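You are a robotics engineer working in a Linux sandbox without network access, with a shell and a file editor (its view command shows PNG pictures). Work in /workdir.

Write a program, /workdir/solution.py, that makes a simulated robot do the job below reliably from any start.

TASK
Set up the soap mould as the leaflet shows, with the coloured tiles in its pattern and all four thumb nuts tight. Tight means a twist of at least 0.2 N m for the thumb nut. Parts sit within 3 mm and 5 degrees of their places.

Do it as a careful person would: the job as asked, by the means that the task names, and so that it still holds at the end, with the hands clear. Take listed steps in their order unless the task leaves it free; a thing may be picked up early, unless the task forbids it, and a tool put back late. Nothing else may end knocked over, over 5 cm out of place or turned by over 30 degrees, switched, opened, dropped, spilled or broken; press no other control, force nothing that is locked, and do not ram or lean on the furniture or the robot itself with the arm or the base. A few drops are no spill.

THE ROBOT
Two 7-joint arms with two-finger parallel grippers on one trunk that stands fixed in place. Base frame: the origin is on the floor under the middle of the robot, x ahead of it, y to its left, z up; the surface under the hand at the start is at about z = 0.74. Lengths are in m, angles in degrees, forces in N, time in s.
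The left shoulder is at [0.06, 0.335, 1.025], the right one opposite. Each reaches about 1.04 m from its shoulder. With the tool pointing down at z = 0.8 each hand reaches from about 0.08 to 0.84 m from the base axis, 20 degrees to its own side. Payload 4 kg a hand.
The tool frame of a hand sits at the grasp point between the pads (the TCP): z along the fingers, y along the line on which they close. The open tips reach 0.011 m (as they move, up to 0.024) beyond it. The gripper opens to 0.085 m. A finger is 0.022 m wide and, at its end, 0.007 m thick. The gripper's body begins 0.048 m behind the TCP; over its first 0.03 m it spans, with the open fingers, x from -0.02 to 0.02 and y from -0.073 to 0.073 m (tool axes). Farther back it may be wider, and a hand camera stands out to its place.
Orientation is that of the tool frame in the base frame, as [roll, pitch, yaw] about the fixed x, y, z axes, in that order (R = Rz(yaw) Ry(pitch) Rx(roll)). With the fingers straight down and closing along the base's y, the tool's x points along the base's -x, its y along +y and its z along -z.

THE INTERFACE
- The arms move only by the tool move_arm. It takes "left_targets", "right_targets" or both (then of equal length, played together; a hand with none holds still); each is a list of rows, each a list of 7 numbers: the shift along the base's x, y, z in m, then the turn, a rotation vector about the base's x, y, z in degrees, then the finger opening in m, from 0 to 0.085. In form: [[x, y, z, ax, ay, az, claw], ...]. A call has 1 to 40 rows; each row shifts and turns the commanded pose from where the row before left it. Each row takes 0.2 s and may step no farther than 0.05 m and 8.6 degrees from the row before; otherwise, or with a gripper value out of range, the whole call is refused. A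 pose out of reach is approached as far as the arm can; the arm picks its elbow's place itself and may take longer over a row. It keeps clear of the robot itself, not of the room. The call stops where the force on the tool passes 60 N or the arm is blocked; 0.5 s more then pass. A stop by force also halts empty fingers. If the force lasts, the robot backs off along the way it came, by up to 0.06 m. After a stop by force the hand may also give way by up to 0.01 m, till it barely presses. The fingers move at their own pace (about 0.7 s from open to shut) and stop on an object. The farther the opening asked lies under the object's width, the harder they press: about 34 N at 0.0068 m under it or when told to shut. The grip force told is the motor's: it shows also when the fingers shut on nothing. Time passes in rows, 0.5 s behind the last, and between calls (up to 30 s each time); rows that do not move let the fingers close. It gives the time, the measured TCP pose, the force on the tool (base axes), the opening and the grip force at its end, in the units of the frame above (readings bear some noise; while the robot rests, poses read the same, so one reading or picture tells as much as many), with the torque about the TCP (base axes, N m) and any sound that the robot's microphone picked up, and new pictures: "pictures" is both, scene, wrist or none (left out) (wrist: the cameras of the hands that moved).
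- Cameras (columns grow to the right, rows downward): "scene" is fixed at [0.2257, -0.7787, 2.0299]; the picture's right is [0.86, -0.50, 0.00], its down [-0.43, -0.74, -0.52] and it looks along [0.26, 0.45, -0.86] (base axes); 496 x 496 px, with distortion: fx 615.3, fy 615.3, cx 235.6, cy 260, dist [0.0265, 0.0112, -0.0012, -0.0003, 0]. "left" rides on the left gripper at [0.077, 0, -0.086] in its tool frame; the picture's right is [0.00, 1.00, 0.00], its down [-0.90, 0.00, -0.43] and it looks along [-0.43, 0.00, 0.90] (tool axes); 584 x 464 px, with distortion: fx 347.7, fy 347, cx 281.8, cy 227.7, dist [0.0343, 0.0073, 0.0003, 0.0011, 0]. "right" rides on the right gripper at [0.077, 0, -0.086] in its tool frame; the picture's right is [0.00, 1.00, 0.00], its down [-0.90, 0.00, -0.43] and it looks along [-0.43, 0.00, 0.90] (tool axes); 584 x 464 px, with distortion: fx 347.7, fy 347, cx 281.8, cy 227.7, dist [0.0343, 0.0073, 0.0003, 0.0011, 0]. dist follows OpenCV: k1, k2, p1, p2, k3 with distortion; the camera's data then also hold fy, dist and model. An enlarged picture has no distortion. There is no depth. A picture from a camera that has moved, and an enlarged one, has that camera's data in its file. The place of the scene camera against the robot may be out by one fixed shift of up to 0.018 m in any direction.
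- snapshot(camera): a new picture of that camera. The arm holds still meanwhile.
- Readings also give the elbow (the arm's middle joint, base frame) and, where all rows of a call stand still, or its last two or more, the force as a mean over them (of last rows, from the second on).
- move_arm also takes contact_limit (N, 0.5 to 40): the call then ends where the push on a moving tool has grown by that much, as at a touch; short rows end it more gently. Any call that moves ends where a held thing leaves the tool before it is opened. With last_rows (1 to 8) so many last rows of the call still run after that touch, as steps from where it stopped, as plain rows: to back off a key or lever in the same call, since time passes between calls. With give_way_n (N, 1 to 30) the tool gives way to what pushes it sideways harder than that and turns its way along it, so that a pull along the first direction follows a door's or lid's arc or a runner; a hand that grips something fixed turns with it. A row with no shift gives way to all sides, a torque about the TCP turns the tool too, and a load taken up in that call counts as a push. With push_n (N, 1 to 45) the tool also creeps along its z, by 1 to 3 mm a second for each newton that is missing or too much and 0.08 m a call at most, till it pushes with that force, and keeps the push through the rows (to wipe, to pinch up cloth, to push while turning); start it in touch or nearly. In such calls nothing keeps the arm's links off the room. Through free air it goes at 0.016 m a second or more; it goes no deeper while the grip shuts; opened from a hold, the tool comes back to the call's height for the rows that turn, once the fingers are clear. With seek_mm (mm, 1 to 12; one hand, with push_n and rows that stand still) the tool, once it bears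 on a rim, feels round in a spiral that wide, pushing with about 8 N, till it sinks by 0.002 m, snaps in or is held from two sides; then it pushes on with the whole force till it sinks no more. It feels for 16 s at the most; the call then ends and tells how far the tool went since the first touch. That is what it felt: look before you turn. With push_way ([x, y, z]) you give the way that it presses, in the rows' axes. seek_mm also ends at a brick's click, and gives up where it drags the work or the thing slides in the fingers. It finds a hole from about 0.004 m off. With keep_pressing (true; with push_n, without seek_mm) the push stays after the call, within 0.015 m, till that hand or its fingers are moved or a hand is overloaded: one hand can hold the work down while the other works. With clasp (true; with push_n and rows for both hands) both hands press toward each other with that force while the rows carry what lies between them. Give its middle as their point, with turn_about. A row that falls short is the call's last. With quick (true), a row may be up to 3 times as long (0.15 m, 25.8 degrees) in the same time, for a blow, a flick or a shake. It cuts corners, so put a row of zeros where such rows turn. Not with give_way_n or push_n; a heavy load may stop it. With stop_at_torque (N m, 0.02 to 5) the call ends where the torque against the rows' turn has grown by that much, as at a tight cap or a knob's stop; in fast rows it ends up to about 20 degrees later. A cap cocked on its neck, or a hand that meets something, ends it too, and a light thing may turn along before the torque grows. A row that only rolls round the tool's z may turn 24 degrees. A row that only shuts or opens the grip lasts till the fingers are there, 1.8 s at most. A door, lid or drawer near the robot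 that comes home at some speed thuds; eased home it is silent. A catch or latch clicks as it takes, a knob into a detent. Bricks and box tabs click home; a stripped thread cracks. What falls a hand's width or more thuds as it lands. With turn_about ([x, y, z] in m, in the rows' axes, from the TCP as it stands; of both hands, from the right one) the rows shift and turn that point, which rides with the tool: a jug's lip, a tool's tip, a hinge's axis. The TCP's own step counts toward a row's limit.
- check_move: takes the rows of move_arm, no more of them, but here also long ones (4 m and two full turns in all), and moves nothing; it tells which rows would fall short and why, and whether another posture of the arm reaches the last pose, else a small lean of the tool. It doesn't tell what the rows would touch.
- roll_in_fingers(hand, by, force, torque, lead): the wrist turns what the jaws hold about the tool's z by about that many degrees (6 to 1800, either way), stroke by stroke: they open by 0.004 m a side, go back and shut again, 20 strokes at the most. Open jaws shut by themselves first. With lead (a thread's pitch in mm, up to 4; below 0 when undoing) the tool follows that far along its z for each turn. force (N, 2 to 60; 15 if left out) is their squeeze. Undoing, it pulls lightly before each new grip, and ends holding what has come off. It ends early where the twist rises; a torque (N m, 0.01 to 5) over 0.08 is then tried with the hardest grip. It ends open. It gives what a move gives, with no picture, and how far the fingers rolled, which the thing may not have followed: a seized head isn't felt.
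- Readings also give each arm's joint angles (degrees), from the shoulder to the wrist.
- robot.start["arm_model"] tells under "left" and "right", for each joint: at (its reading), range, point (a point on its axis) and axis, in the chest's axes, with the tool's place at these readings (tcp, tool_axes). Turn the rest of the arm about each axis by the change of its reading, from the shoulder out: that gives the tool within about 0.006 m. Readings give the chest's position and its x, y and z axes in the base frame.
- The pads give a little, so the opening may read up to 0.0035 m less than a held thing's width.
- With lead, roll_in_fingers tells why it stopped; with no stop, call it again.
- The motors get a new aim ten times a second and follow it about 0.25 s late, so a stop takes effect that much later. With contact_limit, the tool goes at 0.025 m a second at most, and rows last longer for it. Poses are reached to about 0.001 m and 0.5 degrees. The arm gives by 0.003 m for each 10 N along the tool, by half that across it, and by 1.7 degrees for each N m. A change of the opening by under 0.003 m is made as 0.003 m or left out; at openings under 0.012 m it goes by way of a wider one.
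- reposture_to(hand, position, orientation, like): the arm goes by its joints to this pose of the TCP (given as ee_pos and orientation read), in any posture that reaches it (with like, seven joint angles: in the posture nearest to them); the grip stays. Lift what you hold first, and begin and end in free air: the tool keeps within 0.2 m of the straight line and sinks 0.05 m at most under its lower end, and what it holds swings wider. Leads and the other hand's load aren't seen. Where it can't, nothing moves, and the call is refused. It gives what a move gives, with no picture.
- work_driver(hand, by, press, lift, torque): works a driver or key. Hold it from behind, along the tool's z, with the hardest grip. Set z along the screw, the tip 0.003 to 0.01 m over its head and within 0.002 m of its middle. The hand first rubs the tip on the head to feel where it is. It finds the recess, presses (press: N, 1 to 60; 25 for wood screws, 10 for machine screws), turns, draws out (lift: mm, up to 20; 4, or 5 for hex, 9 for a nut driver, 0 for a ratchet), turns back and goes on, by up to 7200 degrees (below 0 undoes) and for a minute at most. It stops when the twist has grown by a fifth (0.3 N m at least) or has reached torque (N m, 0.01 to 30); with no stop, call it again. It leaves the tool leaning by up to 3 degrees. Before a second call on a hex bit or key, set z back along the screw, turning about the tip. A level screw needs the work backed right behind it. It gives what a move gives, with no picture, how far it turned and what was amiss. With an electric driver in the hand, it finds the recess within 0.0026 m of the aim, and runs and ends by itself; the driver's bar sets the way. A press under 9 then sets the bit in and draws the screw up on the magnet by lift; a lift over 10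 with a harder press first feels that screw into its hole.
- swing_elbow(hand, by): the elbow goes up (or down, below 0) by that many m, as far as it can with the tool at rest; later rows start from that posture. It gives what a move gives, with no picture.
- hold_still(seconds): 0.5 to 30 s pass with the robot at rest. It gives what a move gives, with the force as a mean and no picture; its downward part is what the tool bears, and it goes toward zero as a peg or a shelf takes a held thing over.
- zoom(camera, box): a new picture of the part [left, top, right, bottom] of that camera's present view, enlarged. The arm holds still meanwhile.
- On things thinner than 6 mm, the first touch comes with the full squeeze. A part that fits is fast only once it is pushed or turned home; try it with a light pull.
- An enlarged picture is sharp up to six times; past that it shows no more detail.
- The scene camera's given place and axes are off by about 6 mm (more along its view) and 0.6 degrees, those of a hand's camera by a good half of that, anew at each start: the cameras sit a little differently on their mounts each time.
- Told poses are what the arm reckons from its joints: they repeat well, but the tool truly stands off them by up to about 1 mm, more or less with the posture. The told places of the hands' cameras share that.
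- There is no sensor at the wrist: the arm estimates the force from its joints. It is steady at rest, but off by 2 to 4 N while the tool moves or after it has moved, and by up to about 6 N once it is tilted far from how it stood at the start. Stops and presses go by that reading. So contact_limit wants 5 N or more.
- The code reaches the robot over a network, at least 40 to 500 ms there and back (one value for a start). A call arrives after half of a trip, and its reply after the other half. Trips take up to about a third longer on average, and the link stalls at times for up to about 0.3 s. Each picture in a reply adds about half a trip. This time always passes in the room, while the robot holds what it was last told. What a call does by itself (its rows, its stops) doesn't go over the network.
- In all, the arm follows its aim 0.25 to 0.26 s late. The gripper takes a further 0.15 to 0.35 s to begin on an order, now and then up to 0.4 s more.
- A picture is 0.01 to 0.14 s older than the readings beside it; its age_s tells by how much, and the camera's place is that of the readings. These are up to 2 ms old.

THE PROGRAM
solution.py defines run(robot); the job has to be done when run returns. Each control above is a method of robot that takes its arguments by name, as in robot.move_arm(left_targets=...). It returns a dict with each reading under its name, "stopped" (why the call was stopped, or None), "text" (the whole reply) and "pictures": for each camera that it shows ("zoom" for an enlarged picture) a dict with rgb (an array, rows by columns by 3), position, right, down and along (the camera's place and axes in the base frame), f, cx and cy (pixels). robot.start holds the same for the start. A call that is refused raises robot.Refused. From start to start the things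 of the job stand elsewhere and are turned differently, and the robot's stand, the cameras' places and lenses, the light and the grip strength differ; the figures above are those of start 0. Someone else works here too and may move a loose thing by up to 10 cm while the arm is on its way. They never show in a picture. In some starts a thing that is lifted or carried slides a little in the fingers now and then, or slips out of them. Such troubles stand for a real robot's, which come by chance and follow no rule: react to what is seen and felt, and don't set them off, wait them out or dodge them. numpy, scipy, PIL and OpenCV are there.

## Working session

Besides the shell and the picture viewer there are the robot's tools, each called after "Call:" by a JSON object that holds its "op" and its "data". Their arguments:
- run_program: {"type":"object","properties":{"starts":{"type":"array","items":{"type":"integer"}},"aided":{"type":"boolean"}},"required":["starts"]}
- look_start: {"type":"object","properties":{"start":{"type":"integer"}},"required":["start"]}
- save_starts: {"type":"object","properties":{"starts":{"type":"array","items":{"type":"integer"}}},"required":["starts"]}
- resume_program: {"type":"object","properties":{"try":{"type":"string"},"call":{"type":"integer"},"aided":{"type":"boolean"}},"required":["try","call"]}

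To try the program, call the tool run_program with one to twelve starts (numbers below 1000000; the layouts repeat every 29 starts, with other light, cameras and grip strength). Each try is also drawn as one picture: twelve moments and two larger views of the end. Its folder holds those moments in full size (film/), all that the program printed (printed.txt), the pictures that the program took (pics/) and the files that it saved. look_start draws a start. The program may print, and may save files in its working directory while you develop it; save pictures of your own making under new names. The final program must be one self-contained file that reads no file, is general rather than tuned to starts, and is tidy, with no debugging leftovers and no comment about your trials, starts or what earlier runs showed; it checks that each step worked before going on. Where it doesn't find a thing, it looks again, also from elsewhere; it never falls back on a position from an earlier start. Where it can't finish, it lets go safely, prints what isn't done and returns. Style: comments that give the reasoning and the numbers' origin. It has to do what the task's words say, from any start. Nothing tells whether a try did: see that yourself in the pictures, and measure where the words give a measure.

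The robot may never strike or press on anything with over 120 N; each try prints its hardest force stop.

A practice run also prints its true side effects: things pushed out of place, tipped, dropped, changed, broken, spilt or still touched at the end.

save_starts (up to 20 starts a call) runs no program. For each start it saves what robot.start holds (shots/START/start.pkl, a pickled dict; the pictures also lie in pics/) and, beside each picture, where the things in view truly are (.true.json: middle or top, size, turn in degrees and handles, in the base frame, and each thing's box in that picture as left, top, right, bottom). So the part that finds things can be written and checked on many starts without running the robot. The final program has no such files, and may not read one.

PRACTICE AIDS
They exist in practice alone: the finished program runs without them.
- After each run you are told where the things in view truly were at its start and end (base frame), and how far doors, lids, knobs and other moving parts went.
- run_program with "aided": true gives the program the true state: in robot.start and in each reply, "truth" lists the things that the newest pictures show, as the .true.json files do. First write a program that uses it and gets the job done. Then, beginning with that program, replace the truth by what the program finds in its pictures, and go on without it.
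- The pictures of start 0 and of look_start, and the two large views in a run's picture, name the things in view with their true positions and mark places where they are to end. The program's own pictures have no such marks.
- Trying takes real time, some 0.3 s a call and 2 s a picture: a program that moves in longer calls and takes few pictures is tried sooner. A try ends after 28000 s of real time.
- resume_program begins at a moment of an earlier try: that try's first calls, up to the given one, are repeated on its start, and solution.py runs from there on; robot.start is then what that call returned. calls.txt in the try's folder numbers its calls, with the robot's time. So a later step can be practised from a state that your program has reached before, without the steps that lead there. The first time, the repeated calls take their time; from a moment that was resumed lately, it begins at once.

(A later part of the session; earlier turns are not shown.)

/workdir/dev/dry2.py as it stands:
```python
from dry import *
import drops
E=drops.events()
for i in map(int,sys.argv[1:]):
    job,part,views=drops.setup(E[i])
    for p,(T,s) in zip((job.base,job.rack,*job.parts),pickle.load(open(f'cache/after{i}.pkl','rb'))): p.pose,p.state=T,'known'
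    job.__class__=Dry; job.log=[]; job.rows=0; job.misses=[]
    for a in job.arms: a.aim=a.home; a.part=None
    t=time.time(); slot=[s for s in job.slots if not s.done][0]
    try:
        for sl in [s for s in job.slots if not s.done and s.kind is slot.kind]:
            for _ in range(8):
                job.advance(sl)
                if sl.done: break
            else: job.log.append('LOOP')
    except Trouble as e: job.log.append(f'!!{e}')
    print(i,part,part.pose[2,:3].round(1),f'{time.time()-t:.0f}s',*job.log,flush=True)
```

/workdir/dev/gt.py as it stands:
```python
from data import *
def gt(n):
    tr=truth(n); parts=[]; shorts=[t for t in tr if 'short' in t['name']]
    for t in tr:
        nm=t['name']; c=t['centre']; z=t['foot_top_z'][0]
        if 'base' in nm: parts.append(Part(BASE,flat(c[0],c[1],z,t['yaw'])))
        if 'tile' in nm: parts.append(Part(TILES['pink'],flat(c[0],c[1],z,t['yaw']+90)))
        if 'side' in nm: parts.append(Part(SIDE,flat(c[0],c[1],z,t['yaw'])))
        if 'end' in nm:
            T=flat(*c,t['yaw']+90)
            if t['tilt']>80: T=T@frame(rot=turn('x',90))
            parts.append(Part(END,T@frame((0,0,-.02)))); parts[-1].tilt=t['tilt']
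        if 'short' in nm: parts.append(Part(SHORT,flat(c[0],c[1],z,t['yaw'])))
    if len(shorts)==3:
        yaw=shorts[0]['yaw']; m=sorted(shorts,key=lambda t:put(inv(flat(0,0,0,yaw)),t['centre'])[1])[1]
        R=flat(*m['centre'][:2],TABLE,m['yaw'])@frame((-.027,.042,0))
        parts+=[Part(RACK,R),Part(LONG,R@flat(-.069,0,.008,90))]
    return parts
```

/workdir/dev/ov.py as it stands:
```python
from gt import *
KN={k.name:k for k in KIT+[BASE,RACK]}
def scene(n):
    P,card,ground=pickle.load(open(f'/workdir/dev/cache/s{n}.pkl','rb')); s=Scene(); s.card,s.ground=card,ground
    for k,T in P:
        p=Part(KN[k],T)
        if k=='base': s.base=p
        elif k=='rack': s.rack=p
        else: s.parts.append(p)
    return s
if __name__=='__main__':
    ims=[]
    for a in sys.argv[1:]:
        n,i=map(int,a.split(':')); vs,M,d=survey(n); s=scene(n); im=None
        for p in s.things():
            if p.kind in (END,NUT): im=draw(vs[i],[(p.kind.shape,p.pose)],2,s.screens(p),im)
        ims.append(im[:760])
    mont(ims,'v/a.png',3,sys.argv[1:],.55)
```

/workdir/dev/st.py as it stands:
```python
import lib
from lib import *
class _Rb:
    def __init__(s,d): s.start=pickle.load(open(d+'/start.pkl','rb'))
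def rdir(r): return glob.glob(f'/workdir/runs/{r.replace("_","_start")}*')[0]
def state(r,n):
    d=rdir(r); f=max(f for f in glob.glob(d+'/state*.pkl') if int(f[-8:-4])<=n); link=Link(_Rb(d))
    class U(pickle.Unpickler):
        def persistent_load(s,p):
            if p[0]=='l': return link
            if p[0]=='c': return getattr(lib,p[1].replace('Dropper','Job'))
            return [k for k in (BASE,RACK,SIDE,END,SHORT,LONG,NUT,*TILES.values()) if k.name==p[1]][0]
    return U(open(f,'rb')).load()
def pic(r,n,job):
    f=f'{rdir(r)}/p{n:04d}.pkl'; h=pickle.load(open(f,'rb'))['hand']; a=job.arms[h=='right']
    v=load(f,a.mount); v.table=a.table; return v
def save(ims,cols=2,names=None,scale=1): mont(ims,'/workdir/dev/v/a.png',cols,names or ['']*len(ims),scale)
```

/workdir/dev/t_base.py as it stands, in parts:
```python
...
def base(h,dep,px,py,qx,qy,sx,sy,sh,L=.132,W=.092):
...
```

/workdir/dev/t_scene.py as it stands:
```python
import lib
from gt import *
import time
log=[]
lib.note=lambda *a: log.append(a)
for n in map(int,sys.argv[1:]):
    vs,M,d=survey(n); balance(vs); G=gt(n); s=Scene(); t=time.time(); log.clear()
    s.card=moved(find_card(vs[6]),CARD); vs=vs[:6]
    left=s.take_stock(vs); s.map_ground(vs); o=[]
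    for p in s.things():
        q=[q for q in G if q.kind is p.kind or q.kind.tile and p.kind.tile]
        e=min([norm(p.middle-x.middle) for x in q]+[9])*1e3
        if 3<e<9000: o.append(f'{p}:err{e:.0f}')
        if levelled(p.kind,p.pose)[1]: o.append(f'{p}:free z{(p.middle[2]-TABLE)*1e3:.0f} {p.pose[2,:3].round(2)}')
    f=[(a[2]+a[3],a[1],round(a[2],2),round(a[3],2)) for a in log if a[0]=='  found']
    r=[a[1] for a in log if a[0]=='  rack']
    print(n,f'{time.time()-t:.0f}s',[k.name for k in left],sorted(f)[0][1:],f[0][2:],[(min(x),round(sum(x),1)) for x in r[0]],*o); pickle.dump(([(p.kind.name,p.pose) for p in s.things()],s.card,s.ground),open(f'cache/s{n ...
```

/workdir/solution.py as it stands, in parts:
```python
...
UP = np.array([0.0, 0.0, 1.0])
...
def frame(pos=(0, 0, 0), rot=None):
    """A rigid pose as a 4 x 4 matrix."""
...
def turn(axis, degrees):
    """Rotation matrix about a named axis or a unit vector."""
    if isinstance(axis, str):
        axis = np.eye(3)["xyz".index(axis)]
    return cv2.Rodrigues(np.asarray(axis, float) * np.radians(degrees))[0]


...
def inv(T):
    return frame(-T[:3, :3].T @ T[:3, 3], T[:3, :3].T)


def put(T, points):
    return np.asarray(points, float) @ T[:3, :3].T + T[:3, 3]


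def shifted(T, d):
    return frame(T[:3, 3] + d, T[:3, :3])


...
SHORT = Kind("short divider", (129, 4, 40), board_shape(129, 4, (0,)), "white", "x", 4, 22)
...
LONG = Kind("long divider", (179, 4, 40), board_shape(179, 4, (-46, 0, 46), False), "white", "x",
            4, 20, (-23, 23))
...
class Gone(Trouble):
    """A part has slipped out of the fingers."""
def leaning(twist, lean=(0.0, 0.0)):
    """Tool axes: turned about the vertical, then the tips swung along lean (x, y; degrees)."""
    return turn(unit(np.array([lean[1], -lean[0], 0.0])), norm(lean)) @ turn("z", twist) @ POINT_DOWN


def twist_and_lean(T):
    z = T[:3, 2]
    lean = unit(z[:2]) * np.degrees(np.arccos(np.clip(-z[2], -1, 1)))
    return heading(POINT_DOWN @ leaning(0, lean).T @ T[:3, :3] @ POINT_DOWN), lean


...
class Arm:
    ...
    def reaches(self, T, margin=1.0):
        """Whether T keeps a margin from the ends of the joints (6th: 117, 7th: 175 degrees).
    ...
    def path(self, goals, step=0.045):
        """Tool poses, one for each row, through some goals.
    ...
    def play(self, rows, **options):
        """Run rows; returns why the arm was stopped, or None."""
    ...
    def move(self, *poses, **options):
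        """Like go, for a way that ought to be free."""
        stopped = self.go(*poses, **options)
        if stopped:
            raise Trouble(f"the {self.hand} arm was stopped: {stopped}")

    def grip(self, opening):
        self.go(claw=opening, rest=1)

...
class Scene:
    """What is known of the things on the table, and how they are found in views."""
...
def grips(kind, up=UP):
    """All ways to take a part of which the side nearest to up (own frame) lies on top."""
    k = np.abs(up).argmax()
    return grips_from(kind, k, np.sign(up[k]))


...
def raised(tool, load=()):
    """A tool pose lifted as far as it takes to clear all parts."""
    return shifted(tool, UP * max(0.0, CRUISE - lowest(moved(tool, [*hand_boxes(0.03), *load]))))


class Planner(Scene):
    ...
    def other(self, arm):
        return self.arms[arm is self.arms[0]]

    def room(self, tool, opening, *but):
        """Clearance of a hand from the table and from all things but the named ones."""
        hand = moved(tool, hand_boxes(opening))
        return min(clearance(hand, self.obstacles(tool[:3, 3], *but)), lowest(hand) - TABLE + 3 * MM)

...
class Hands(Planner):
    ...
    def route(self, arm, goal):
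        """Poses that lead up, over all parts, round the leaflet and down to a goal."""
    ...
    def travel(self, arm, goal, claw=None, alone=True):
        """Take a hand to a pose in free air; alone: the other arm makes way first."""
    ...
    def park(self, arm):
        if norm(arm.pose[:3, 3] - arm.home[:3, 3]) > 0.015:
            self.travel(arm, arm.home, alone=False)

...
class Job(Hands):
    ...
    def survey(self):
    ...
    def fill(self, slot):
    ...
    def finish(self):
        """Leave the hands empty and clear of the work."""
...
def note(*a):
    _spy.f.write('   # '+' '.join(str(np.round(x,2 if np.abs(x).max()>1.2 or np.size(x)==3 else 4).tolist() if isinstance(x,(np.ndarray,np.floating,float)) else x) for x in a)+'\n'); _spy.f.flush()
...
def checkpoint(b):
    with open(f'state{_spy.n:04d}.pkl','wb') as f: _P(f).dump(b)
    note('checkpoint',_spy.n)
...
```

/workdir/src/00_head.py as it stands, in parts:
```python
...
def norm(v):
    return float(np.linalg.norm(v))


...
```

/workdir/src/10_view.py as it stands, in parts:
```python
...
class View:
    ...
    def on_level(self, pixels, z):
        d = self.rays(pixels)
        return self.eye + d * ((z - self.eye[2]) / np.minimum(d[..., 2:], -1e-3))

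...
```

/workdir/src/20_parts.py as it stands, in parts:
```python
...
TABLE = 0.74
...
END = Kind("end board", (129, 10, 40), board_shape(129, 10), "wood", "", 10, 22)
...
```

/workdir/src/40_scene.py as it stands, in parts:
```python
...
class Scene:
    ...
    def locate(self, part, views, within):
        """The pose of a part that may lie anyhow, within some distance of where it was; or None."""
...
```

```bash
cd /workdir/dev; sed -i 's/^for i in map(int,sys.argv\[1:\]):/Slot.tries=0\n&/; s/print(i,part,part.pose\[2,:3\].round(1),/print(i,part,/' dry2.py; export OMP_NUM_THREADS=1 OPENBLAS_NUM_THREADS=1; python dry2.py $(seq 0 17) > v/l1.txt 2>&1 & python dry.py $(seq 29 40) > v/l2.txt 2>&1; wait; cat v/l1.txt v/l2.txt
```

```text
0 yellow tile 0s yeL36
1 end board 1s enL enL36
2 grooved side 5s grL grL*~>(0.46,-0.14) grL
3 grooved side 5s grLo*~>(0.46,-0.14) grL
4 thumb nut 1s thL thR24>(0.48,-0.12) thL thR
5 grooved side 5s grR*~ grR12
6 pink tile 0s piR
7 grooved side 5s grL12o*~
8 yellow tile 0s yeR yeR
9 end board 3s enL*~ enL
10 end board 3s enL12 enL*~
11 end board 3s enR*~
12 short divider 1s shL shL shL
13 short divider 1s shL shL
14 end board 1s enLr>(0.54,0.14) enR enL12t*s>(0.54,0.14) enL
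15 green tile 0s grL grR24
16 short divider 0s shL shL
17 thumb nut 9s thR thR thR>(0.52,0.20) thL thR12>(0.52,-0.18) thR
29 6s 810 yeR blR grR piR piR grR48>(0.54,-0.18) grR blR24 yeR grL grL enL enL12 shL shL shL loL SLIDE0,-12 thR thR thR thR36>(0.52,-0.28) thR
30 4s 865 yeR blR grL12 piR piR grR24*>(0.48,-0.12) grR blR12 yeR12 grL grR24 enL24 enL shL24 shL12 shL12 loL12 SLIDE-6,2 thR thR thR>(0.46,-0.12) thL thR
31 5s 726 yeR blR grR piR piR grR blR yeR12 grL grR12 enL12 enL shL shL shL loL thR thR thR>(0.48,-0.12) thL thR
32 6s 843 yeR blR grR piR piR grR12 blR yeR grL grL enL enR24 shL shL shL loL thR thR thR thR>(0.48,-0.16) thL
33 4s 741 yeR blR grR piL piR grR blR24*>(0.48,-0.12) blR yeR12 grL grL enL12 enL shL shL shL loL SLIDE-2,-2 thR thR thL thR
34 6s 820 yeR blR grR piL piR grR blR yeR grL grL enL enL shL shL shL loL thR thR thR12>(0.48,-0.12) thR thR12>(0.48,-0.12) thL
35 5s 875 yeR12 blL grL piR24 piR24 grR24 blR>(0.54,-0.10) blL12 yeR>(0.54,-0.10) yeL12 grL SLIDE-10,-6 grL12 enL12 enLr>(0.50,0.12) enL shL shL shL loL thR thR thR>(0.52,-0.18) thL thR
36 5s 705 yeR blR grR piR piR grR24 blR yeR12*>(0.38,-0.12) yeR grL grL enL enL shL shL shL loL thR thR thR thR12>(0.38,-0.12) thR
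37 6s 870 yeR blR grR piL piR grL blR yeR grL grL enL enL shL shL shL loL thR thL thR thL
38 5s 958 yeR blR grR24 piL24 piR grR24 blR24 yeR>(0.48,-0.12) yeL36 grL grR enL enL36 shL shL12 shL24 loL12 SLIDE-10,0 thR thR thR thL
39 6s 864 yeL blL grL piL piR grR blR yeR12 grL grL enL enL shL shL shL loL thR thR thR>(0.48,-0.12) thL thR12>(0.48,-0.12) thL
40 5s 667 yeR blR grR piR piR12 grR12 blR yeL grL grL enL12 enL12 shL shL shL loL thR thR thL thR12>(0.44,-0.12) thR
```

```bash
cd /workdir/dev; cat > t_insp.py <<'E'
from st import *
import re,time
for r in sys.argv[1:]:
    L=open(rdir(r)+'/calls.log').read().split('\n'); pics=[]; n=0; done=0
    for i,l in enumerate(L):
        if l[:1].isdigit():
            n=int(l.split()[0])
            if 'snapshot' in l: pics.append(n)
        if '# inspect end' in l and done<2 and not any('# inspect' in x for x in L[i+1:i+4]):
            done+=1; job=state(r,n); vs=[pic(r,k,job) for k in pics[-3:]]
            c=np.mean([v.on_level(v.c,TABLE) for v in vs],0)
            part=min((p for p in job.parts if p.kind is END and p.seat is None),key=lambda p:norm(p.middle-c))
            t=time.time(); T=job.locate(part,vs,.095); old=np.array(eval(re.findall(r'\[[^]]*\]',l)[-1])); sh=l.split(']')[1].split()[0]
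            if T is None: print(r,'NONE',job.score); continue
            print(r,f'{job.score:.2f}','old',sh[:4],old[:3].round(2),f'{(old[3]+old[2]*.02-TABLE)*1e3:.1f}','new',T[2,:3].round(2),f'{(T[2,3]+T[2,2]*.02-TABLE)*1e3:.1f}',end=' | ' if done==1 else '\n')
E
export OMP_NUM_THREADS=1 OPENBLAS_NUM_THREADS=1; python t_insp.py 024_{56,57,59,60,62,64,67,68} > v/l1.txt 2>&1 & python t_insp.py 024_{74,75,78} 021_{53,54,55,58,71,73}> v/l2.txt 2>&1; wait; cat v/l1.txt v/l2.txt
```

```text
024_57 2.65 old 1.0 [ 0. -0.  1.] 28.0 new [-0.  0.  1.] 28.0 | 024_57 2.76 old 0.99 [ 0. -0.  1.] 20.0 new [-0.  0.  1.] 20.0
024_59 2.80 old 0.99 [-0.  0.  1.] 20.0 new [ 0. -0.  1.] 20.0 | 024_59 2.60 old 0.96 [ 0.01 -0.07  1.  ] 20.5 new [-0.  0.  1.] 20.0
024_60 2.63 old 0.99 [0. 0. 1.] 20.0 new [-0. -0.  1.] 20.0 | 024_60 2.35 old 0.96 [-0. -0.  1.] 20.0 new [0. 0. 1.] 20.0
024_62 2.64 old 0.98 [-0. -0.  1.] 28.0 new [-0. -0.  1.] 28.0 | 024_62 2.53 old 0.99 [-0.08 -0.04  1.  ] 26.5 new [-0.08 -0.04  1.  ] 26.5
024_64 2.75 old 0.99 [0. 0. 1.] 20.0 new [ 0. -0.  1.] 20.0 | 024_64 2.60 old 0.99 [-0.   -0.04  1.  ] 24.2 new [0.   0.04 1.  ] 24.2
024_67 2.74 old 0.97 [ 0. -0.  1.] 20.0 new [0. 0. 1.] 20.0 | 024_67 2.72 old 0.97 [-0.  0.  1.] 20.0 new [0. 0. 1.] 20.0
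024_68 2.53 old 0.95 [-0. -0.  1.] 28.0 new [-0.  0.  1.] 28.0 | 024_68 2.59 old 0.99 [-0.07  0.09  0.99] 24.8 new [-0.07  0.09  0.99] 24.7
024_74 2.82 old 0.99 [-0.  0.  1.] 20.0 new [0. 0. 1.] 20.0 | 024_74 2.73 old 0.92 [-0.  1.  0.] 5.0 new [-0.  1.  0.] 5.0
024_75 2.32 old 0.98 [ 0. -0.  1.] 20.0 new [0. 0. 1.] 20.0 | 024_75 2.22 old 0.84 [-0.  1. -0.] 5.0 new [-0.  1.  0.] 5.0
024_78 2.81 old 0.99 [ 0. -0.  1.] 20.0 new [ 0. -0.  1.] 20.0 | 024_78 2.70 old 1.0 [ 0.  1. -0.] 5.0 new [ 0.  1. -0.] 5.0
021_53 2.86 old 0.99 [-0. -0.  1.] 20.0 new [-0.  0.  1.] 20.0 | 021_53 2.71 old 0.96 [-0.  0.  1.] 20.0 new [ 0. -0.  1.] 20.0
021_54 2.75 old 0.96 [ 0. -0.  1.] 20.0 new [0. 0. 1.] 20.0 | 021_54 2.77 old 0.98 [0. 0. 1.] 20.0 new [0. 0. 1.] 20.0
021_55 2.45 old 0.91 [0. 0. 1.] 28.0 new [0. 0. 1.] 28.0 | 021_55 2.67 old 0.95 [-0.07 -0.06  1.  ] 24.4 new [-0.07 -0.06  1.  ] 24.5
021_58 2.77 old 0.99 [-0.  0.  1.] 20.0 new [0. 0. 1.] 20.0 | 021_58 2.79 old 0.96 [ 0. -0.  1.] 20.0 new [-0.  0.  1.] 20.0
021_71 2.65 old 0.93 [ 0. -0.  1.] 28.0 new [-0. -0.  1.] 28.0 | 021_71 2.76 old 0.99 [-0.08 -0.02  1.  ] 26.0 new [0.09 0.02 1.  ] 25.9
021_73 2.28 old 0.91 [ 0. -0.  1.] 20.0 new [-0.  0.  1.] 20.0 | 021_73 2.41 old 0.81 [-0.  1. -0.] 5.0 new [ 0.  1. -0.] 5.0
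```

```bash
cd /workdir/dev; export OMP_NUM_THREADS=1 OPENBLAS_NUM_THREADS=1; python t_scene.py $(seq 29 40) > v/l1.txt 2>&1 & python t_scene.py $(seq 41 52) > v/l2.txt 2>&1; wait; cat v/l1.txt v/l2.txt | sed 's/np.float64//g; s/\[([^]]*)\]//' | cut -c1-150
```

```text
29 6s [] ('grooved side', (0.79), 0.98) ((0.85), 0.95) 
30 6s [] ('grooved side', (0.71), 0.96) ((0.91), 0.99) 
31 6s [] ('rack', (0.68), 0.9) ((0.75), 0.96)  green tile:err3
32 7s [] ('grooved side', (0.66), 0.99) ((0.9), 0.89) 
33 6s [] ('grooved side', (0.75), 0.98) ((0.83), 0.99)  end board:err3
34 6s [] ('grooved side', (0.7), 0.98) ((0.92), 0.96) 
35 6s [] ('pink tile', (0.8), 0.86) ((0.8), 0.87)  end board:err10
36 6s [] ('end board', (0.67), 0.99) ((0.92), 0.93) 
37 7s [] ('rack', (0.6), 0.92) ((0.92), 0.93)  end board:err4 end board:free z24 [0.01 0.03 1.  ]
38 7s [] ('grooved side', (0.75), 0.94) ((0.89), 0.99) 
39 6s [] ('rack', (0.74), 0.89) ((0.88), 0.99)  end board:free z27 [-0.09  0.09  0.99]
40 6s [] ('grooved side', (0.7), 0.97) ((0.79), 0.96)  end board:free z26 [-0.09 -0.03  1.  ]
41 7s [] ('thumb nut', (0.53), 1.0) ((0.92), 0.99) 
42 6s [] ('grooved side', (0.63), 0.97) ((0.81), 0.98)  end board:free z24 [-0.04 -0.02  1.  ]
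43 6s [] ('yellow tile', (0.84), 0.91) ((0.92), 0.96)  end board:free z20 [-0.03 -0.09  1.  ] end board:free z24 [-0.08 -0.09  0.99]
44 6s [] ('grooved side', (0.77), 0.95) ((0.88), 0.9) 
45 6s [] ('grooved side', (0.72), 0.97) ((0.89), 0.99) 
46 6s [] ('grooved side', (0.64), 0.95) ((0.74), 0.97)  end board:free z7 [ 0.02  1.   -0.04]
47 6s [] ('end board', (0.69), 1.0) ((0.91), 1.0) 
48 7s [] ('rack', (0.76), 0.9) ((0.9), 1.0) 
49 6s [] ('grooved side', (0.6), 0.95) ((0.9), 0.97) 
50 6s [] ('rack', (0.69), 0.91) ((0.87), 0.98) 
51 6s [] ('grooved side', (0.73), 0.97) ((0.81), 0.98)  end board:err4
52 6s [] ('grooved side', (0.78), 0.96) ((0.79), 0.99) 
```

```bash
cd /workdir/dev; cat > main6.py <<'E'


class Dropper(Job):
    def hover(self, arm, seat, height, aside=0.0):
        name = "tile" if arm.part.kind.tile else "divider" if arm.part.kind in (SHORT, LONG) else arm.part.kind.name
        self.count[name] = self.count.get(name, 0) + 1
        if self.count[name] in self.plan.get(name, ()):
            self.park(self.other(arm))
            arm.aim = arm.pose
            part, k = arm.part, self.rng.uniform(0.1, 1.05)
            spot = self.spot(arm, part, arm.way, ())[0] if name in ("tile", "thumb nut") and self.rng.uniform() < 0.45 else None
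            if spot is not None:
                k = -1
                goal = frame(spot[:3, 3] + UP * 0.045, leaning(twist_and_lean(arm.pose)[0]))
                tilt = frame(rot=turn("y", 55))
                if not arm.reaches(goal @ tilt) or self.room(goal @ tilt, 0.04) < 0.002:
                    tilt = frame(rot=turn("x", 50))
                    goal = shifted(goal, UP * 0.03)
                if arm.reaches(goal @ tilt) and self.room(goal @ tilt, 0.04) > 0.002:
                    goal = goal @ tilt
                self.travel(arm, goal)
                arm.part = None
                arm.grip(arm.way.width + 0.012)
            else:
                poses = arm.path(self.route(arm, self.raised(self.base.pose @ seat @ inv(arm.held), arm.load)))
                n = min(max(1, int(k * len(poses))), len(poses))
                arm.move(*poses[:max(0, n - 6)])
                rows = []
                for i, to in list(enumerate(poses))[max(0, n - 6):n + 2]:
                    spin = Rotation.from_matrix(to[:3, :3] @ arm.aim[:3, :3].T).as_rotvec(degrees=True)
                    rows.append([*(to[:3, 3] - arm.aim[:3, 3]), *spin, 0 if i < n - 1 else arm.way.width + 0.012])
                    arm.aim = to
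                arm.part, arm.claw = None, arm.way.width + 0.012
                arm.play(rows)
            arm.grip(0.0)
            part.pose, part.state = arm.pose @ arm.held, "fallen"
            note("===== DROP", part, k, part.middle, put(inv(self.base.pose), part.middle) * 1e3)
            raise Gone("dropped")
        super().hover(arm, seat, height, aside)


def run(robot):
    job = Dropper(robot)
    job.rng = rng = np.random.default_rng(int(np.asarray(robot.start["pictures"]["left"]["rgb"]).sum()))
    job.count = {}
    most = {"tile": 8, "grooved side": 2, "end board": 2, "divider": 4, "thumb nut": 4}
    job.plan = {n: [int(rng.integers(m)) + 1] for n, m in most.items() if n == "thumb nut" or rng.uniform() < 0.8}
    note("plan", job.plan)
    try:
        job.survey()
        for slot in job.slots:
            checkpoint(job)
            job.fill(slot)
        print("The mould is set up and its nuts are tight.")
    except Trouble as trouble:
        print(f"Given up: {trouble}.")
    finally:
        job.finish()
E
cd ..; dev/mk dev/main6.py; python -m pyflakes solution.py 2>/dev/null | head
```

```text
(no output)
```

Call:
{"op": "run_program", "data": {"starts": [79,80,81,102,103,104,107,111,112,113,114,115]}}

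```text
start 79: the program crashed; ended at 553 s after 267 calls; force stops 0; side effects: none; picture: runs/026_start79/film.png
truly, at the start (base frame, m): soap mould base middle [0.635, -0.051, 0.772], turned -86.0 degrees; mould tile middle [0.718, -0.241, 0.749], turned 37.0 degrees; mould tile middle [0.508, -0.315, 0.749], turned -174.0 degrees; mould tile middle [0.694, -0.534, 0.749], turned -113.0 degrees; mould tile middle [0.433, -0.454, 0.749], turned 150.0 degrees; mould tile middle [0.586, -0.498, 0.749], turned 83.0 degrees; mould tile middle [0.635, -0.234, 0.749], turned -98.0 degrees; mould tile middle [0.475, -0.15, 0.749], turned -119.0 degrees; mould tile middle [0.649, -0.329, 0.749], turned 165.0 degrees; grooved side middle [0.46, 0.228, 0.76], turned -98.0 degrees; grooved side middle [0.399, 0.156, 0.76], turned -90.0 degrees; end board middle [0.67, 0.339, 0.768], turned 9.0 degrees; end board middle [0.56, 0.434, 0.76], turned -59.0 degrees; short divider middle [0.618, 0.236, 0.768], turned 1.0 degrees; short divider middle [0.619, 0.194, 0.768], turned 1.0 degrees; short divider middle [0.619, 0.152, 0.768], turned 1.0 degrees
truly, at the end (base frame, m): soap mould base middle [0.635, -0.051, 0.772], turned -86.0 degrees; mould tile middle [0.661, 0.019, 0.761], turned 94.0 degrees; mould tile middle [0.664, -0.026, 0.761], turned -86.0 degrees; mould tile middle [0.668, -0.073, 0.761], turned -86.0 degrees; mould tile middle [0.671, -0.118, 0.761], turned 95.0 degrees; mould tile middle [0.599, 0.015, 0.761], turned 94.0 degrees; mould tile middle [0.602, -0.031, 0.761], turned -86.0 degrees; mould tile middle [0.606, -0.077, 0.761], turned -86.0 degrees; mould tile middle [0.609, -0.123, 0.761], turned 94.0 degrees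; grooved side middle [0.564, -0.057, 0.775], turned 94.0 degrees; grooved side middle [0.705, -0.046, 0.775], turned -86.0 degrees; end board middle [0.67, 0.339, 0.768], turned 9.0 degrees; end board middle [0.44, 0.141, 0.76], turned -30.0 degrees; short divider middle [0.618, 0.236, 0.768], turned 1.0 degrees; short divider middle [0.619, 0.194, 0.768], turned 1.0 degrees; short divider middle [0.619, 0.152, 0.768], turned 1.0 degrees
blue tile at (-23, 31) mm on the base: dropped
grooved side at (0, 70) mm on the base: dropped
Traceback (most recent call last):
  File "solution.py", line 2272, in run
    try: _run(_spy)
         ~~~~^^^^^^
  File "solution.py", line 2235, in run
    job.fill(slot)
    ~~~~~~~~^^^^^^
  File "solution.py", line 2147, in fill
    self.advance(slot)
    ~~~~~~~~~~~~^^^^^^
  File "solution.py", line 1952, in advance
    self.insert(arm, seat, 1.0 if slot.tries % 2 else 1.6)
    ~~~~~~~~~~~^^^^^^^^^^^^^^^^^^^^^^^^^^^^^^^^^^^^^^^^^^^
  File "solution.py", line 2001, in insert
    self.hover(arm, seat, entry + 0.018, aside)
    ~~~~~~~~~~^^^^^^^^^^^^^^^^^^^^^^^^^^^^^^^^^
  File "solution.py", line 2209, in hover
    arm.move(*poses[:max(0, n - 6)])
    ~~~~~~~~^^^^^^^^^^^^^^^^^^^^^^^^
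  File "solution.py", line 986, in move
    stopped = self.go(*poses, **options)
  File "solution.py", line 967, in go
    return self.play(rows + [[0, 0, 0, 0, 0, 0, self.claw]] * rest, **options)
           ~~~~~~~~~^^^^^^^^^^^^^^^^^^^^^^^^^^^^^^^^^^^^^^^^^^^^^^^^^^^^^^^^^^
  File "solution.py", line 953, in play
    if self.part is not None and self.claw == 0 and (self.opening < 2 * MM or "left the" in str(stopped)):
                                                                                                ^^^^^^^
UnboundLocalError: cannot access local variable 'stopped' where it is not associated with a value

start 80: the program ran to its end; ended at 1034 s after 431 calls; force stops 0; side effects: none; picture: runs/026_start80/film.png
truly, at the start (base frame, m): soap mould base middle [0.632, -0.045, 0.772], turned -85.0 degrees; mould tile middle [0.631, -0.417, 0.749], turned 169.0 degrees; mould tile middle [0.586, -0.322, 0.749], turned 62.0 degrees; mould tile middle [0.751, -0.449, 0.749], turned -146.0 degrees; mould tile middle [0.727, -0.558, 0.749], turned 56.0 degrees; mould tile middle [0.494, -0.332, 0.749], turned 67.0 degrees; mould tile middle [0.751, -0.239, 0.749], turned -135.0 degrees; mould tile middle [0.474, -0.057, 0.749], turned -23.0 degrees; mould tile middle [0.476, -0.407, 0.749], turned -174.0 degrees; grooved side middle [0.439, 0.118, 0.76], turned 92.0 degrees; grooved side middle [0.48, 0.25, 0.76], turned 90.0 degrees; end board middle [0.669, 0.441, 0.764], turned -171.0 degrees; end board middle [0.754, 0.261, 0.76], turned 4.0 degrees; short divider middle [0.649, 0.27, 0.768], turned -11.0 degrees; short divider middle [0.641, 0.228, 0.768], turned -11.0 degrees; short divider middle [0.632, 0.187, 0.768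], turned -11.0 degrees
truly, at the end (base frame, m): soap mould base middle [0.632, -0.045, 0.772], turned -85.0 degrees; mould tile middle [0.656, 0.027, 0.761], turned 95.0 degrees; mould tile middle [0.66, -0.019, 0.761], turned 95.0 degrees; mould tile middle [0.599, -0.024, 0.761], turned -85.0 degrees; mould tile middle [0.668, -0.111, 0.761], turned 95.0 degrees; mould tile middle [0.595, 0.021, 0.761], turned 95.0 degrees; mould tile middle [0.664, -0.065, 0.761], turned -85.0 degrees; mould tile middle [0.603, -0.071, 0.761], turned -85.0 degrees; mould tile middle [0.607, -0.117, 0.761], turned -85.0 degrees; grooved side middle [0.702, -0.039, 0.775], turned -85.0 degrees; grooved side middle [0.562, -0.051, 0.775], turned 95.0 degrees; end board middle [0.64, -0.141, 0.775], turned 95.0 degrees; end board middle [0.651, 0.13, 0.745], turned -7.0 degrees; short divider middle [0.649, 0.27, 0.768], turned -11.0 degrees; short divider middle [0.641, 0.228, 0.768], turned -11.0 degrees; short divider middle [0.48, 0.12, 0.76], turned 90.0 degrees
yellow tile at (69, -31) mm on the base: dropped
grooved side at (0, -70) mm on the base: dropped
end board at (95, 0) mm on the base: dropped
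end board at (95, 0) mm on the base: no hand can bring the end board to where it is needed
end board at (95, 0) mm on the base: no hand can bring the end board to where it is needed
end board at (95, 0) mm on the base: no hand can bring the end board to where it is needed
end board at (95, 0) mm on the base: no hand can bring the end board to where it is needed
end board at (95, 0) mm on the base: no hand can bring the end board to where it is needed
end board at (95, 0) mm on the base: no hand can bring the end board to where it is needed
end board at (95, 0) mm on the base: no hand can bring the end board to where it is needed
end board at (95, 0) mm on the base: no hand can bring the end board to where it is needed
end board at (95, 0) mm on the base: no hand can bring the end board to where it is needed
Given up: the end board at (95, 0) mm on the base could not be fitted.

start 81: the program crashed; ended at 316 s after 179 calls; force stops 0; side effects: none; picture: runs/026_start81/film.png
truly, at the start (base frame, m): soap mould base middle [0.571, -0.001, 0.772], turned -84.0 degrees; mould tile middle [0.542, -0.52, 0.749], turned 109.0 degrees; mould tile middle [0.496, -0.316, 0.749], turned 66.0 degrees; mould tile middle [0.763, -0.429, 0.749], turned 129.0 degrees; mould tile middle [0.398, -0.07, 0.749], turned -52.0 degrees; mould tile middle [0.58, -0.39, 0.749], turned 61.0 degrees; mould tile middle [0.477, -0.22, 0.749], turned 48.0 degrees; mould tile middle [0.738, -0.185, 0.749], turned -169.0 degrees; mould tile middle [0.616, -0.29, 0.749], turned 104.0 degrees; grooved side middle [0.499, 0.424, 0.76], turned 100.0 degrees; grooved side middle [0.432, 0.286, 0.76], turned -90.0 degrees; end board middle [0.702, 0.456, 0.76],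 turned -107.0 degrees; end board middle [0.597, 0.506, 0.76], turned 6.0 degrees; short divider middle [0.7, 0.277, 0.768], turned -4.0 degrees; short divider middle [0.697, 0.236, 0.768], turned -4.0 degrees; short divider middle [0.694, 0.194, 0.768], turned -4.0 degrees
truly, at the end (base frame, m): soap mould base middle [0.571, -0.001, 0.772], turned -84.0 degrees; mould tile middle [0.547, -0.073, 0.761], turned 96.0 degrees; mould tile middle [0.599, 0.025, 0.761], turned 96.0 degrees; mould tile middle [0.537, 0.019, 0.761], turned 96.0 degrees; mould tile middle [0.608, -0.066, 0.761], turned -84.0 degrees; mould tile middle [0.533, 0.065, 0.761], turned 96.0 degrees; mould tile middle [0.604, -0.02, 0.761], turned 96.0 degrees; mould tile middle [0.542, -0.026, 0.761], turned 96.0 degrees; mould tile middle [0.595, 0.072, 0.761], turned 96.0 degrees; grooved side middle [0.48, 0.201, 0.76], turned -120.0 degrees; grooved side middle [0.641, 0.007, 0.775], turned -84.0 degrees; end board middle [0.702, 0.456, 0.76], turned -107.0 degrees; end board middle [0.597, 0.506, 0.76], turned 6.0 degrees; short divider middle [0.7, 0.277, 0.768], turned -4.0 degrees; short divider middle [0.697, 0.236, 0.768], turned -4.0 degrees; short divider middle [0.694, 0.194, 0.768], turned -4.0 degrees
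Traceback (most recent call last):
  File "solution.py", line 2272, in run
    try: _run(_spy)
         ~~~~^^^^^^
  File "solution.py", line 2235, in run
    job.fill(slot)
    ~~~~~~~~^^^^^^
  File "solution.py", line 2147, in fill
    self.advance(slot)
    ~~~~~~~~~~~~^^^^^^
  File "solution.py", line 1952, in advance
    self.insert(arm, seat, 1.0 if slot.tries % 2 else 1.6)
    ~~~~~~~~~~~^^^^^^^^^^^^^^^^^^^^^^^^^^^^^^^^^^^^^^^^^^^
  File "solution.py", line 2001, in insert
    self.hover(arm, seat, entry + 0.018, aside)
    ~~~~~~~~~~^^^^^^^^^^^^^^^^^^^^^^^^^^^^^^^^^
  File "solution.py", line 2209, in hover
    arm.move(*poses[:max(0, n - 6)])
    ~~~~~~~~^^^^^^^^^^^^^^^^^^^^^^^^
  File "solution.py", line 986, in move
    stopped = self.go(*poses, **options)
  File "solution.py", line 967, in go
    return self.play(rows + [[0, 0, 0, 0, 0, 0, self.claw]] * rest, **options)
           ~~~~~~~~~^^^^^^^^^^^^^^^^^^^^^^^^^^^^^^^^^^^^^^^^^^^^^^^^^^^^^^^^^^
  File "solution.py", line 953, in play
    if self.part is not None and self.claw == 0 and (self.opening < 2 * MM or "left the" in str(stopped)):
                                                                                                ^^^^^^^
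UnboundLocalError: cannot access local variable 'stopped' where it is not associated with a value

start 102: the program ran to its end; ended at 2242 s after 776 calls; force stops 0; side effects: none; picture: runs/026_start102/film.png
truly, at the start (base frame, m): soap mould base middle [0.568, 0.068, 0.772], turned -24.0 degrees; mould tile middle [0.658, -0.278, 0.749], turned -75.0 degrees; mould tile middle [0.542, -0.298, 0.749], turned -77.0 degrees; mould tile middle [0.652, -0.354, 0.749], turned 50.0 degrees; mould tile middle [0.364, -0.057, 0.749], turned -91.0 degrees; mould tile middle [0.632, -0.495, 0.749], turned 160.0 degrees; mould tile middle [0.418, -0.269, 0.749], turned -122.0 degrees; mould tile middle [0.414, -0.181, 0.749], turned 159.0 degrees; mould tile middle [0.398, -0.375, 0.749], turned 11.0 degrees; grooved side middle [0.43, 0.348, 0.76], turned -92.0 degrees; grooved side middle [0.366, 0.461, 0.76], turned 95.0 degrees; end board middle [0.626, 0.531, 0.745], turned 103.0 degrees; end board middle [0.502, 0.32, 0.76], turned -172.0 degrees; short divider middle [0.662, 0.38, 0.768], turned 4.0 degrees; short divider middle [0.665, 0.338, 0.768], turned 4.0 degrees; short divider middle [0.667, 0.296, 0.768], turned 4.0 degrees
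truly, at the end (base frame, m): soap mould base middle [0.568, 0.068, 0.772], turned -24.0 degrees; mould tile middle [0.517, 0.125, 0.761], turned -23.0 degrees; mould tile middle [0.577, 0.031, 0.761], turned -23.0 degrees; mould tile middle [0.602, 0.088, 0.761], turned 156.0 degrees; mould tile middle [0.492, 0.067, 0.761], turned -23.0 degrees; mould tile middle [0.644, 0.069, 0.761], turned 156.0 degrees; mould tile middle [0.535, 0.049, 0.761], turned -24.0 degrees; mould tile middle [0.559, 0.106, 0.761], turned 157.0 degrees; mould tile middle [0.619, 0.012, 0.761], turned 157.0 degrees; grooved side middle [0.539, 0.004, 0.775], turned 156.0 degrees; grooved side middle [0.595, 0.133, 0.775], turned -24.0 degrees; end board middle [0.48, 0.106, 0.775], turned -24.0 degrees; end board middle [0.656, 0.031, 0.775], turned 156.0 degrees; short divider middle [0.61, 0.05, 0.775], turned -114.0 degrees; short divider middle [0.526, 0.087, 0.775], turned 66.0 degrees; short divider middle [0.567, 0.068, 0.775], turned -113.0 degrees
pink tile at (-69, -31) mm on the base: dropped
grooved side at (0, -70) mm on the base: dropped
end board at (95, 0) mm on the base: dropped
short divider at (0, 0) mm on the base: dropped
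thumb nut at (-110, -72) mm on the base: dropped
The mould is set up and its nuts are tight.

start 103: the program crashed; ended at 513 s after 240 calls; force stops 0; side effects: none; picture: runs/026_start103/film.png
truly, at the start (base frame, m): soap mould base middle [0.675, 0.131, 0.772], turned 175.0 degrees; mould tile middle [0.618, -0.442, 0.749], turned -116.0 degrees; mould tile middle [0.724, -0.039, 0.749], turned -119.0 degrees; mould tile middle [0.494, -0.209, 0.749], turned 176.0 degrees; mould tile middle [0.488, -0.297, 0.749], turned 3.0 degrees; mould tile middle [0.799, -0.382, 0.749], turned 83.0 degrees; mould tile middle [0.691, -0.221, 0.749], turned 37.0 degrees; mould tile middle [0.569, -0.102, 0.749], turned -170.0 degrees; mould tile middle [0.868, -0.137, 0.749], turned -44.0 degrees; grooved side middle [0.536, 0.422, 0.76], turned -93.0 degrees; grooved side middle [0.487, 0.522, 0.76], turned 90.0 degrees; end board middle [0.742, 0.511, 0.745], turned -52.0 degrees; end board middle [0.67, 0.586, 0.76], turned -48.0 degrees; short divider middle [0.737, 0.375, 0.768], turned 5.0 degrees; short divider middle [0.741, 0.333, 0.768], turned 5.0 degrees; short divider middle [0.745, 0.291, 0.768], turned 5.0 degrees
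truly, at the end (base frame, m): soap mould base middle [0.675, 0.131, 0.772], turned 175.0 degrees; mould tile middle [0.609, 0.168, 0.761], turned -5.0 degrees; mould tile middle [0.696, 0.099, 0.761], turned 175.0 degrees; mould tile middle [0.701, 0.161, 0.761], turned 175.0 degrees; mould tile middle [0.746, 0.157, 0.761], turned -5.0 degrees; mould tile middle [0.605, 0.106, 0.761], turned 175.0 degrees; mould tile middle [0.65, 0.102, 0.761], turned 175.0 degrees; mould tile middle [0.655, 0.164, 0.761], turned 175.0 degrees; mould tile middle [0.742, 0.094, 0.761], turned 175.0 degrees; grooved side middle [0.482, 0.119, 0.76], turned -90.0 degrees; grooved side middle [0.681, 0.201, 0.775], turned -5.0 degrees; end board middle [0.742, 0.511, 0.745], turned -52.0 degrees; end board middle [0.67, 0.586, 0.76], turned -48.0 degrees; short divider middle [0.737, 0.375, 0.768], turned 5.0 degrees; short divider middle [0.741, 0.333, 0.768], turned 5.0 degrees; short divider middle [0.745, 0.291, 0.768], turned 5.0 degrees
yellow tile at (-69, 31) mm on the base: the yellow tile could not be gripped: it is not between the fingers
blue tile at (-23, 31) mm on the base: dropped
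Traceback (most recent call last):
  File "solution.py", line 2272, in run
    try: _run(_spy)
         ~~~~^^^^^^
  File "solution.py", line 2235, in run
    job.fill(slot)
    ~~~~~~~~^^^^^^
  File "solution.py", line 2147, in fill
    self.advance(slot)
    ~~~~~~~~~~~~^^^^^^
  File "solution.py", line 1952, in advance
    self.insert(arm, seat, 1.0 if slot.tries % 2 else 1.6)
    ~~~~~~~~~~~^^^^^^^^^^^^^^^^^^^^^^^^^^^^^^^^^^^^^^^^^^^
  File "solution.py", line 2001, in insert
    self.hover(arm, seat, entry + 0.018, aside)
    ~~~~~~~~~~^^^^^^^^^^^^^^^^^^^^^^^^^^^^^^^^^
  File "solution.py", line 2209, in hover
    arm.move(*poses[:max(0, n - 6)])
    ~~~~~~~~^^^^^^^^^^^^^^^^^^^^^^^^
  File "solution.py", line 986, in move
    stopped = self.go(*poses, **options)
  File "solution.py", line 967, in go
    return self.play(rows + [[0, 0, 0, 0, 0, 0, self.claw]] * rest, **options)
           ~~~~~~~~~^^^^^^^^^^^^^^^^^^^^^^^^^^^^^^^^^^^^^^^^^^^^^^^^^^^^^^^^^^
  File "solution.py", line 953, in play
    if self.part is not None and self.claw == 0 and (self.opening < 2 * MM or "left the" in str(stopped)):
                                                                                                ^^^^^^^
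UnboundLocalError: cannot access local variable 'stopped' where it is not associated with a value

start 104: the program crashed; ended at 267 s after 136 calls; force stops 0; side effects: none; picture: runs/026_start104/film.png
truly, at the start (base frame, m): soap mould base middle [0.623, 0.023, 0.772], turned 87.0 degrees; mould tile middle [0.755, -0.291, 0.749], turned 26.0 degrees; mould tile middle [0.737, -0.158, 0.749], turned -89.0 degrees; mould tile middle [0.637, -0.514, 0.749], turned -141.0 degrees; mould tile middle [0.784, 0.119, 0.749], turned -141.0 degrees; mould tile middle [0.599, -0.368, 0.749], turned -161.0 degrees; mould tile middle [0.467, 0.128, 0.749], turned 39.0 degrees; mould tile middle [0.5, -0.447, 0.749], turned -44.0 degrees; mould tile middle [0.848, -0.375, 0.749], turned 111.0 degrees; grooved side middle [0.544, 0.448, 0.76], turned 94.0 degrees; grooved side middle [0.455, 0.336, 0.76], turned 81.0 degrees; end board middle [0.815, 0.448, 0.745], turned -87.0 degrees; end board middle [0.734, 0.488, 0.76], turned 83.0 degrees; short divider middle [0.757, 0.308, 0.768], turned 4.0 degrees; short divider middle [0.76, 0.266, 0.768], turned 4.0 degrees; short divider middle [0.763, 0.224, 0.768], turned 4.0 degrees
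truly, at the end (base frame, m): soap mould base middle [0.623, 0.023, 0.772], turned 87.0 degrees; mould tile middle [0.59, -0.046, 0.761], turned 87.0 degrees; mould tile middle [0.481, -0.159, 0.749], turned -90.0 degrees; mould tile middle [0.654, -0.002, 0.761], turned -92.0 degrees; mould tile middle [0.651, -0.048, 0.761], turned -92.0 degrees; mould tile middle [0.595, 0.093, 0.761], turned -92.0 degrees; mould tile middle [0.594, 0.046, 0.761], turned 87.0 degrees; mould tile middle [0.591, 0.001, 0.761], turned -92.0 degrees; mould tile middle [0.848, -0.375, 0.749], turned 111.0 degrees; grooved side middle [0.544, 0.448, 0.76], turned 94.0 degrees; grooved side middle [0.455, 0.336, 0.76], turned 81.0 degrees; end board middle [0.815, 0.448, 0.745], turned -87.0 degrees; end board middle [0.734, 0.488, 0.76], turned 83.0 degrees; short divider middle [0.757, 0.308, 0.768], turned 4.0 degrees; short divider middle [0.76, 0.266, 0.768], turned 4.0 degrees; short divider middle [0.763, 0.224, 0.768], turned 4.0 degrees
Traceback (most recent call last):
  File "solution.py", line 2272, in run
    try: _run(_spy)
         ~~~~^^^^^^
  File "solution.py", line 2235, in run
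    job.fill(slot)
    ~~~~~~~~^^^^^^
  File "solution.py", line 2147, in fill
    self.advance(slot)
    ~~~~~~~~~~~~^^^^^^
  File "solution.py", line 1952, in advance
    self.insert(arm, seat, 1.0 if slot.tries % 2 else 1.6)
    ~~~~~~~~~~~^^^^^^^^^^^^^^^^^^^^^^^^^^^^^^^^^^^^^^^^^^^
  File "solution.py", line 2001, in insert
    self.hover(arm, seat, entry + 0.018, aside)
    ~~~~~~~~~~^^^^^^^^^^^^^^^^^^^^^^^^^^^^^^^^^
  File "solution.py", line 2209, in hover
    arm.move(*poses[:max(0, n - 6)])
    ~~~~~~~~^^^^^^^^^^^^^^^^^^^^^^^^
  File "solution.py", line 986, in move
    stopped = self.go(*poses, **options)
  File "solution.py", line 967, in go
    return self.play(rows + [[0, 0, 0, 0, 0, 0, self.claw]] * rest, **options)
           ~~~~~~~~~^^^^^^^^^^^^^^^^^^^^^^^^^^^^^^^^^^^^^^^^^^^^^^^^^^^^^^^^^^
  File "solution.py", line 953, in play
    if self.part is not None and self.claw == 0 and (self.opening < 2 * MM or "left the" in str(stopped)):
                                                                                                ^^^^^^^
UnboundLocalError: cannot access local variable 'stopped' where it is not associated with a value

start 107: the program crashed; ended at 997 s after 491 calls; force stops 0; side effects: none; picture: runs/026_start107/film.png
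truly, at the start (base frame, m): soap mould base middle [0.572, 0.044, 0.772], turned -49.0 degrees; mould tile middle [0.681, -0.297, 0.749], turned -36.0 degrees; mould tile middle [0.525, -0.245, 0.749], turned -169.0 degrees; mould tile middle [0.735, -0.433, 0.749], turned 18.0 degrees; mould tile middle [0.551, -0.17, 0.749], turned -106.0 degrees; mould tile middle [0.698, -0.161, 0.749], turned -93.0 degrees; mould tile middle [0.791, 0.041, 0.749], turned -92.0 degrees; mould tile middle [0.77, -0.244, 0.749], turned -135.0 degrees; mould tile middle [0.637, -0.475, 0.749], turned 168.0 degrees; grooved side middle [0.531, 0.353, 0.76], turned -87.0 degrees; grooved side middle [0.476, 0.382, 0.76], turned 83.0 degrees; end board middle [0.696, 0.558, 0.745], turned -127.0 degrees; end board middle [0.76, 0.18, 0.76], turned 178.0 degrees; short divider middle [0.684, 0.385, 0.768], turned -4.0 degrees; short divider middle [0.68, 0.343, 0.768], turned -4.0 degrees; short divider middle [0.677, 0.302, 0.768], turned -4.0 degrees
truly, at the end (base frame, m): soap mould base middle [0.589, -0.07, 0.772], turned -47.0 degrees; mould tile middle [0.551, -0.074, 0.761], turned 133.0 degrees; mould tile middle [0.519, -0.04, 0.761], turned -47.0 degrees; mould tile middle [0.596, -0.032, 0.761], turned -47.0 degrees; mould tile middle [0.565, 0.002, 0.761], turned -47.0 degrees; grooved side middle [0.64, -0.022, 0.775], turned -47.0 degrees; grooved side middle [0.536, -0.118, 0.775], turned 132.0 degrees; end board middle [0.523, 0.0, 0.775], turned 133.0 degrees; end board middle [0.654, -0.14, 0.775], turned 133.0 degrees; short divider middle [0.558, -0.036, 0.775], turned 43.0 degrees; short divider middle [0.588, -0.07, 0.775], turned 43.0 degrees; short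 divider middle [0.62, -0.104, 0.775], turned 43.0 degrees; long divider middle [0.588, -0.069, 0.775], turned 133.0 degrees; thumb nut middle [0.46, -0.139, 0.747], turned 78.0 degrees; thumb nut middle [0.832, -0.084, 0.747], turned -170.0 degrees; thumb nut middle [0.63, -0.385, 0.747], turned -90.0 degrees
pink tile at (69, 31) mm on the base: dropped
pink tile at (69, 31) mm on the base: the pink tile could not be gripped: it is not between the fingers
end board at (-95, 0) mm on the base: dropped
short divider at (0, 0) mm on the base: dropped
Traceback (most recent call last):
  File "solution.py", line 2272, in run
    try: _run(_spy)
         ~~~~^^^^^^
  File "solution.py", line 2235, in run
    job.fill(slot)
    ~~~~~~~~^^^^^^
  File "solution.py", line 2147, in fill
    self.advance(slot)
    ~~~~~~~~~~~~^^^^^^
  File "solution.py", line 1950, in advance
    self.set_on_stud(arm, seat)
    ~~~~~~~~~~~~~~~~^^^^^^^^^^^
  File "solution.py", line 2033, in set_on_stud
    self.hover(arm, seat, 0.024)
    ~~~~~~~~~~^^^^^^^^^^^^^^^^^^
  File "solution.py", line 2209, in hover
    arm.move(*poses[:max(0, n - 6)])
    ~~~~~~~~^^^^^^^^^^^^^^^^^^^^^^^^
  File "solution.py", line 986, in move
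    stopped = self.go(*poses, **options)
  File "solution.py", line 967, in go
    return self.play(rows + [[0, 0, 0, 0, 0, 0, self.claw]] * rest, **options)
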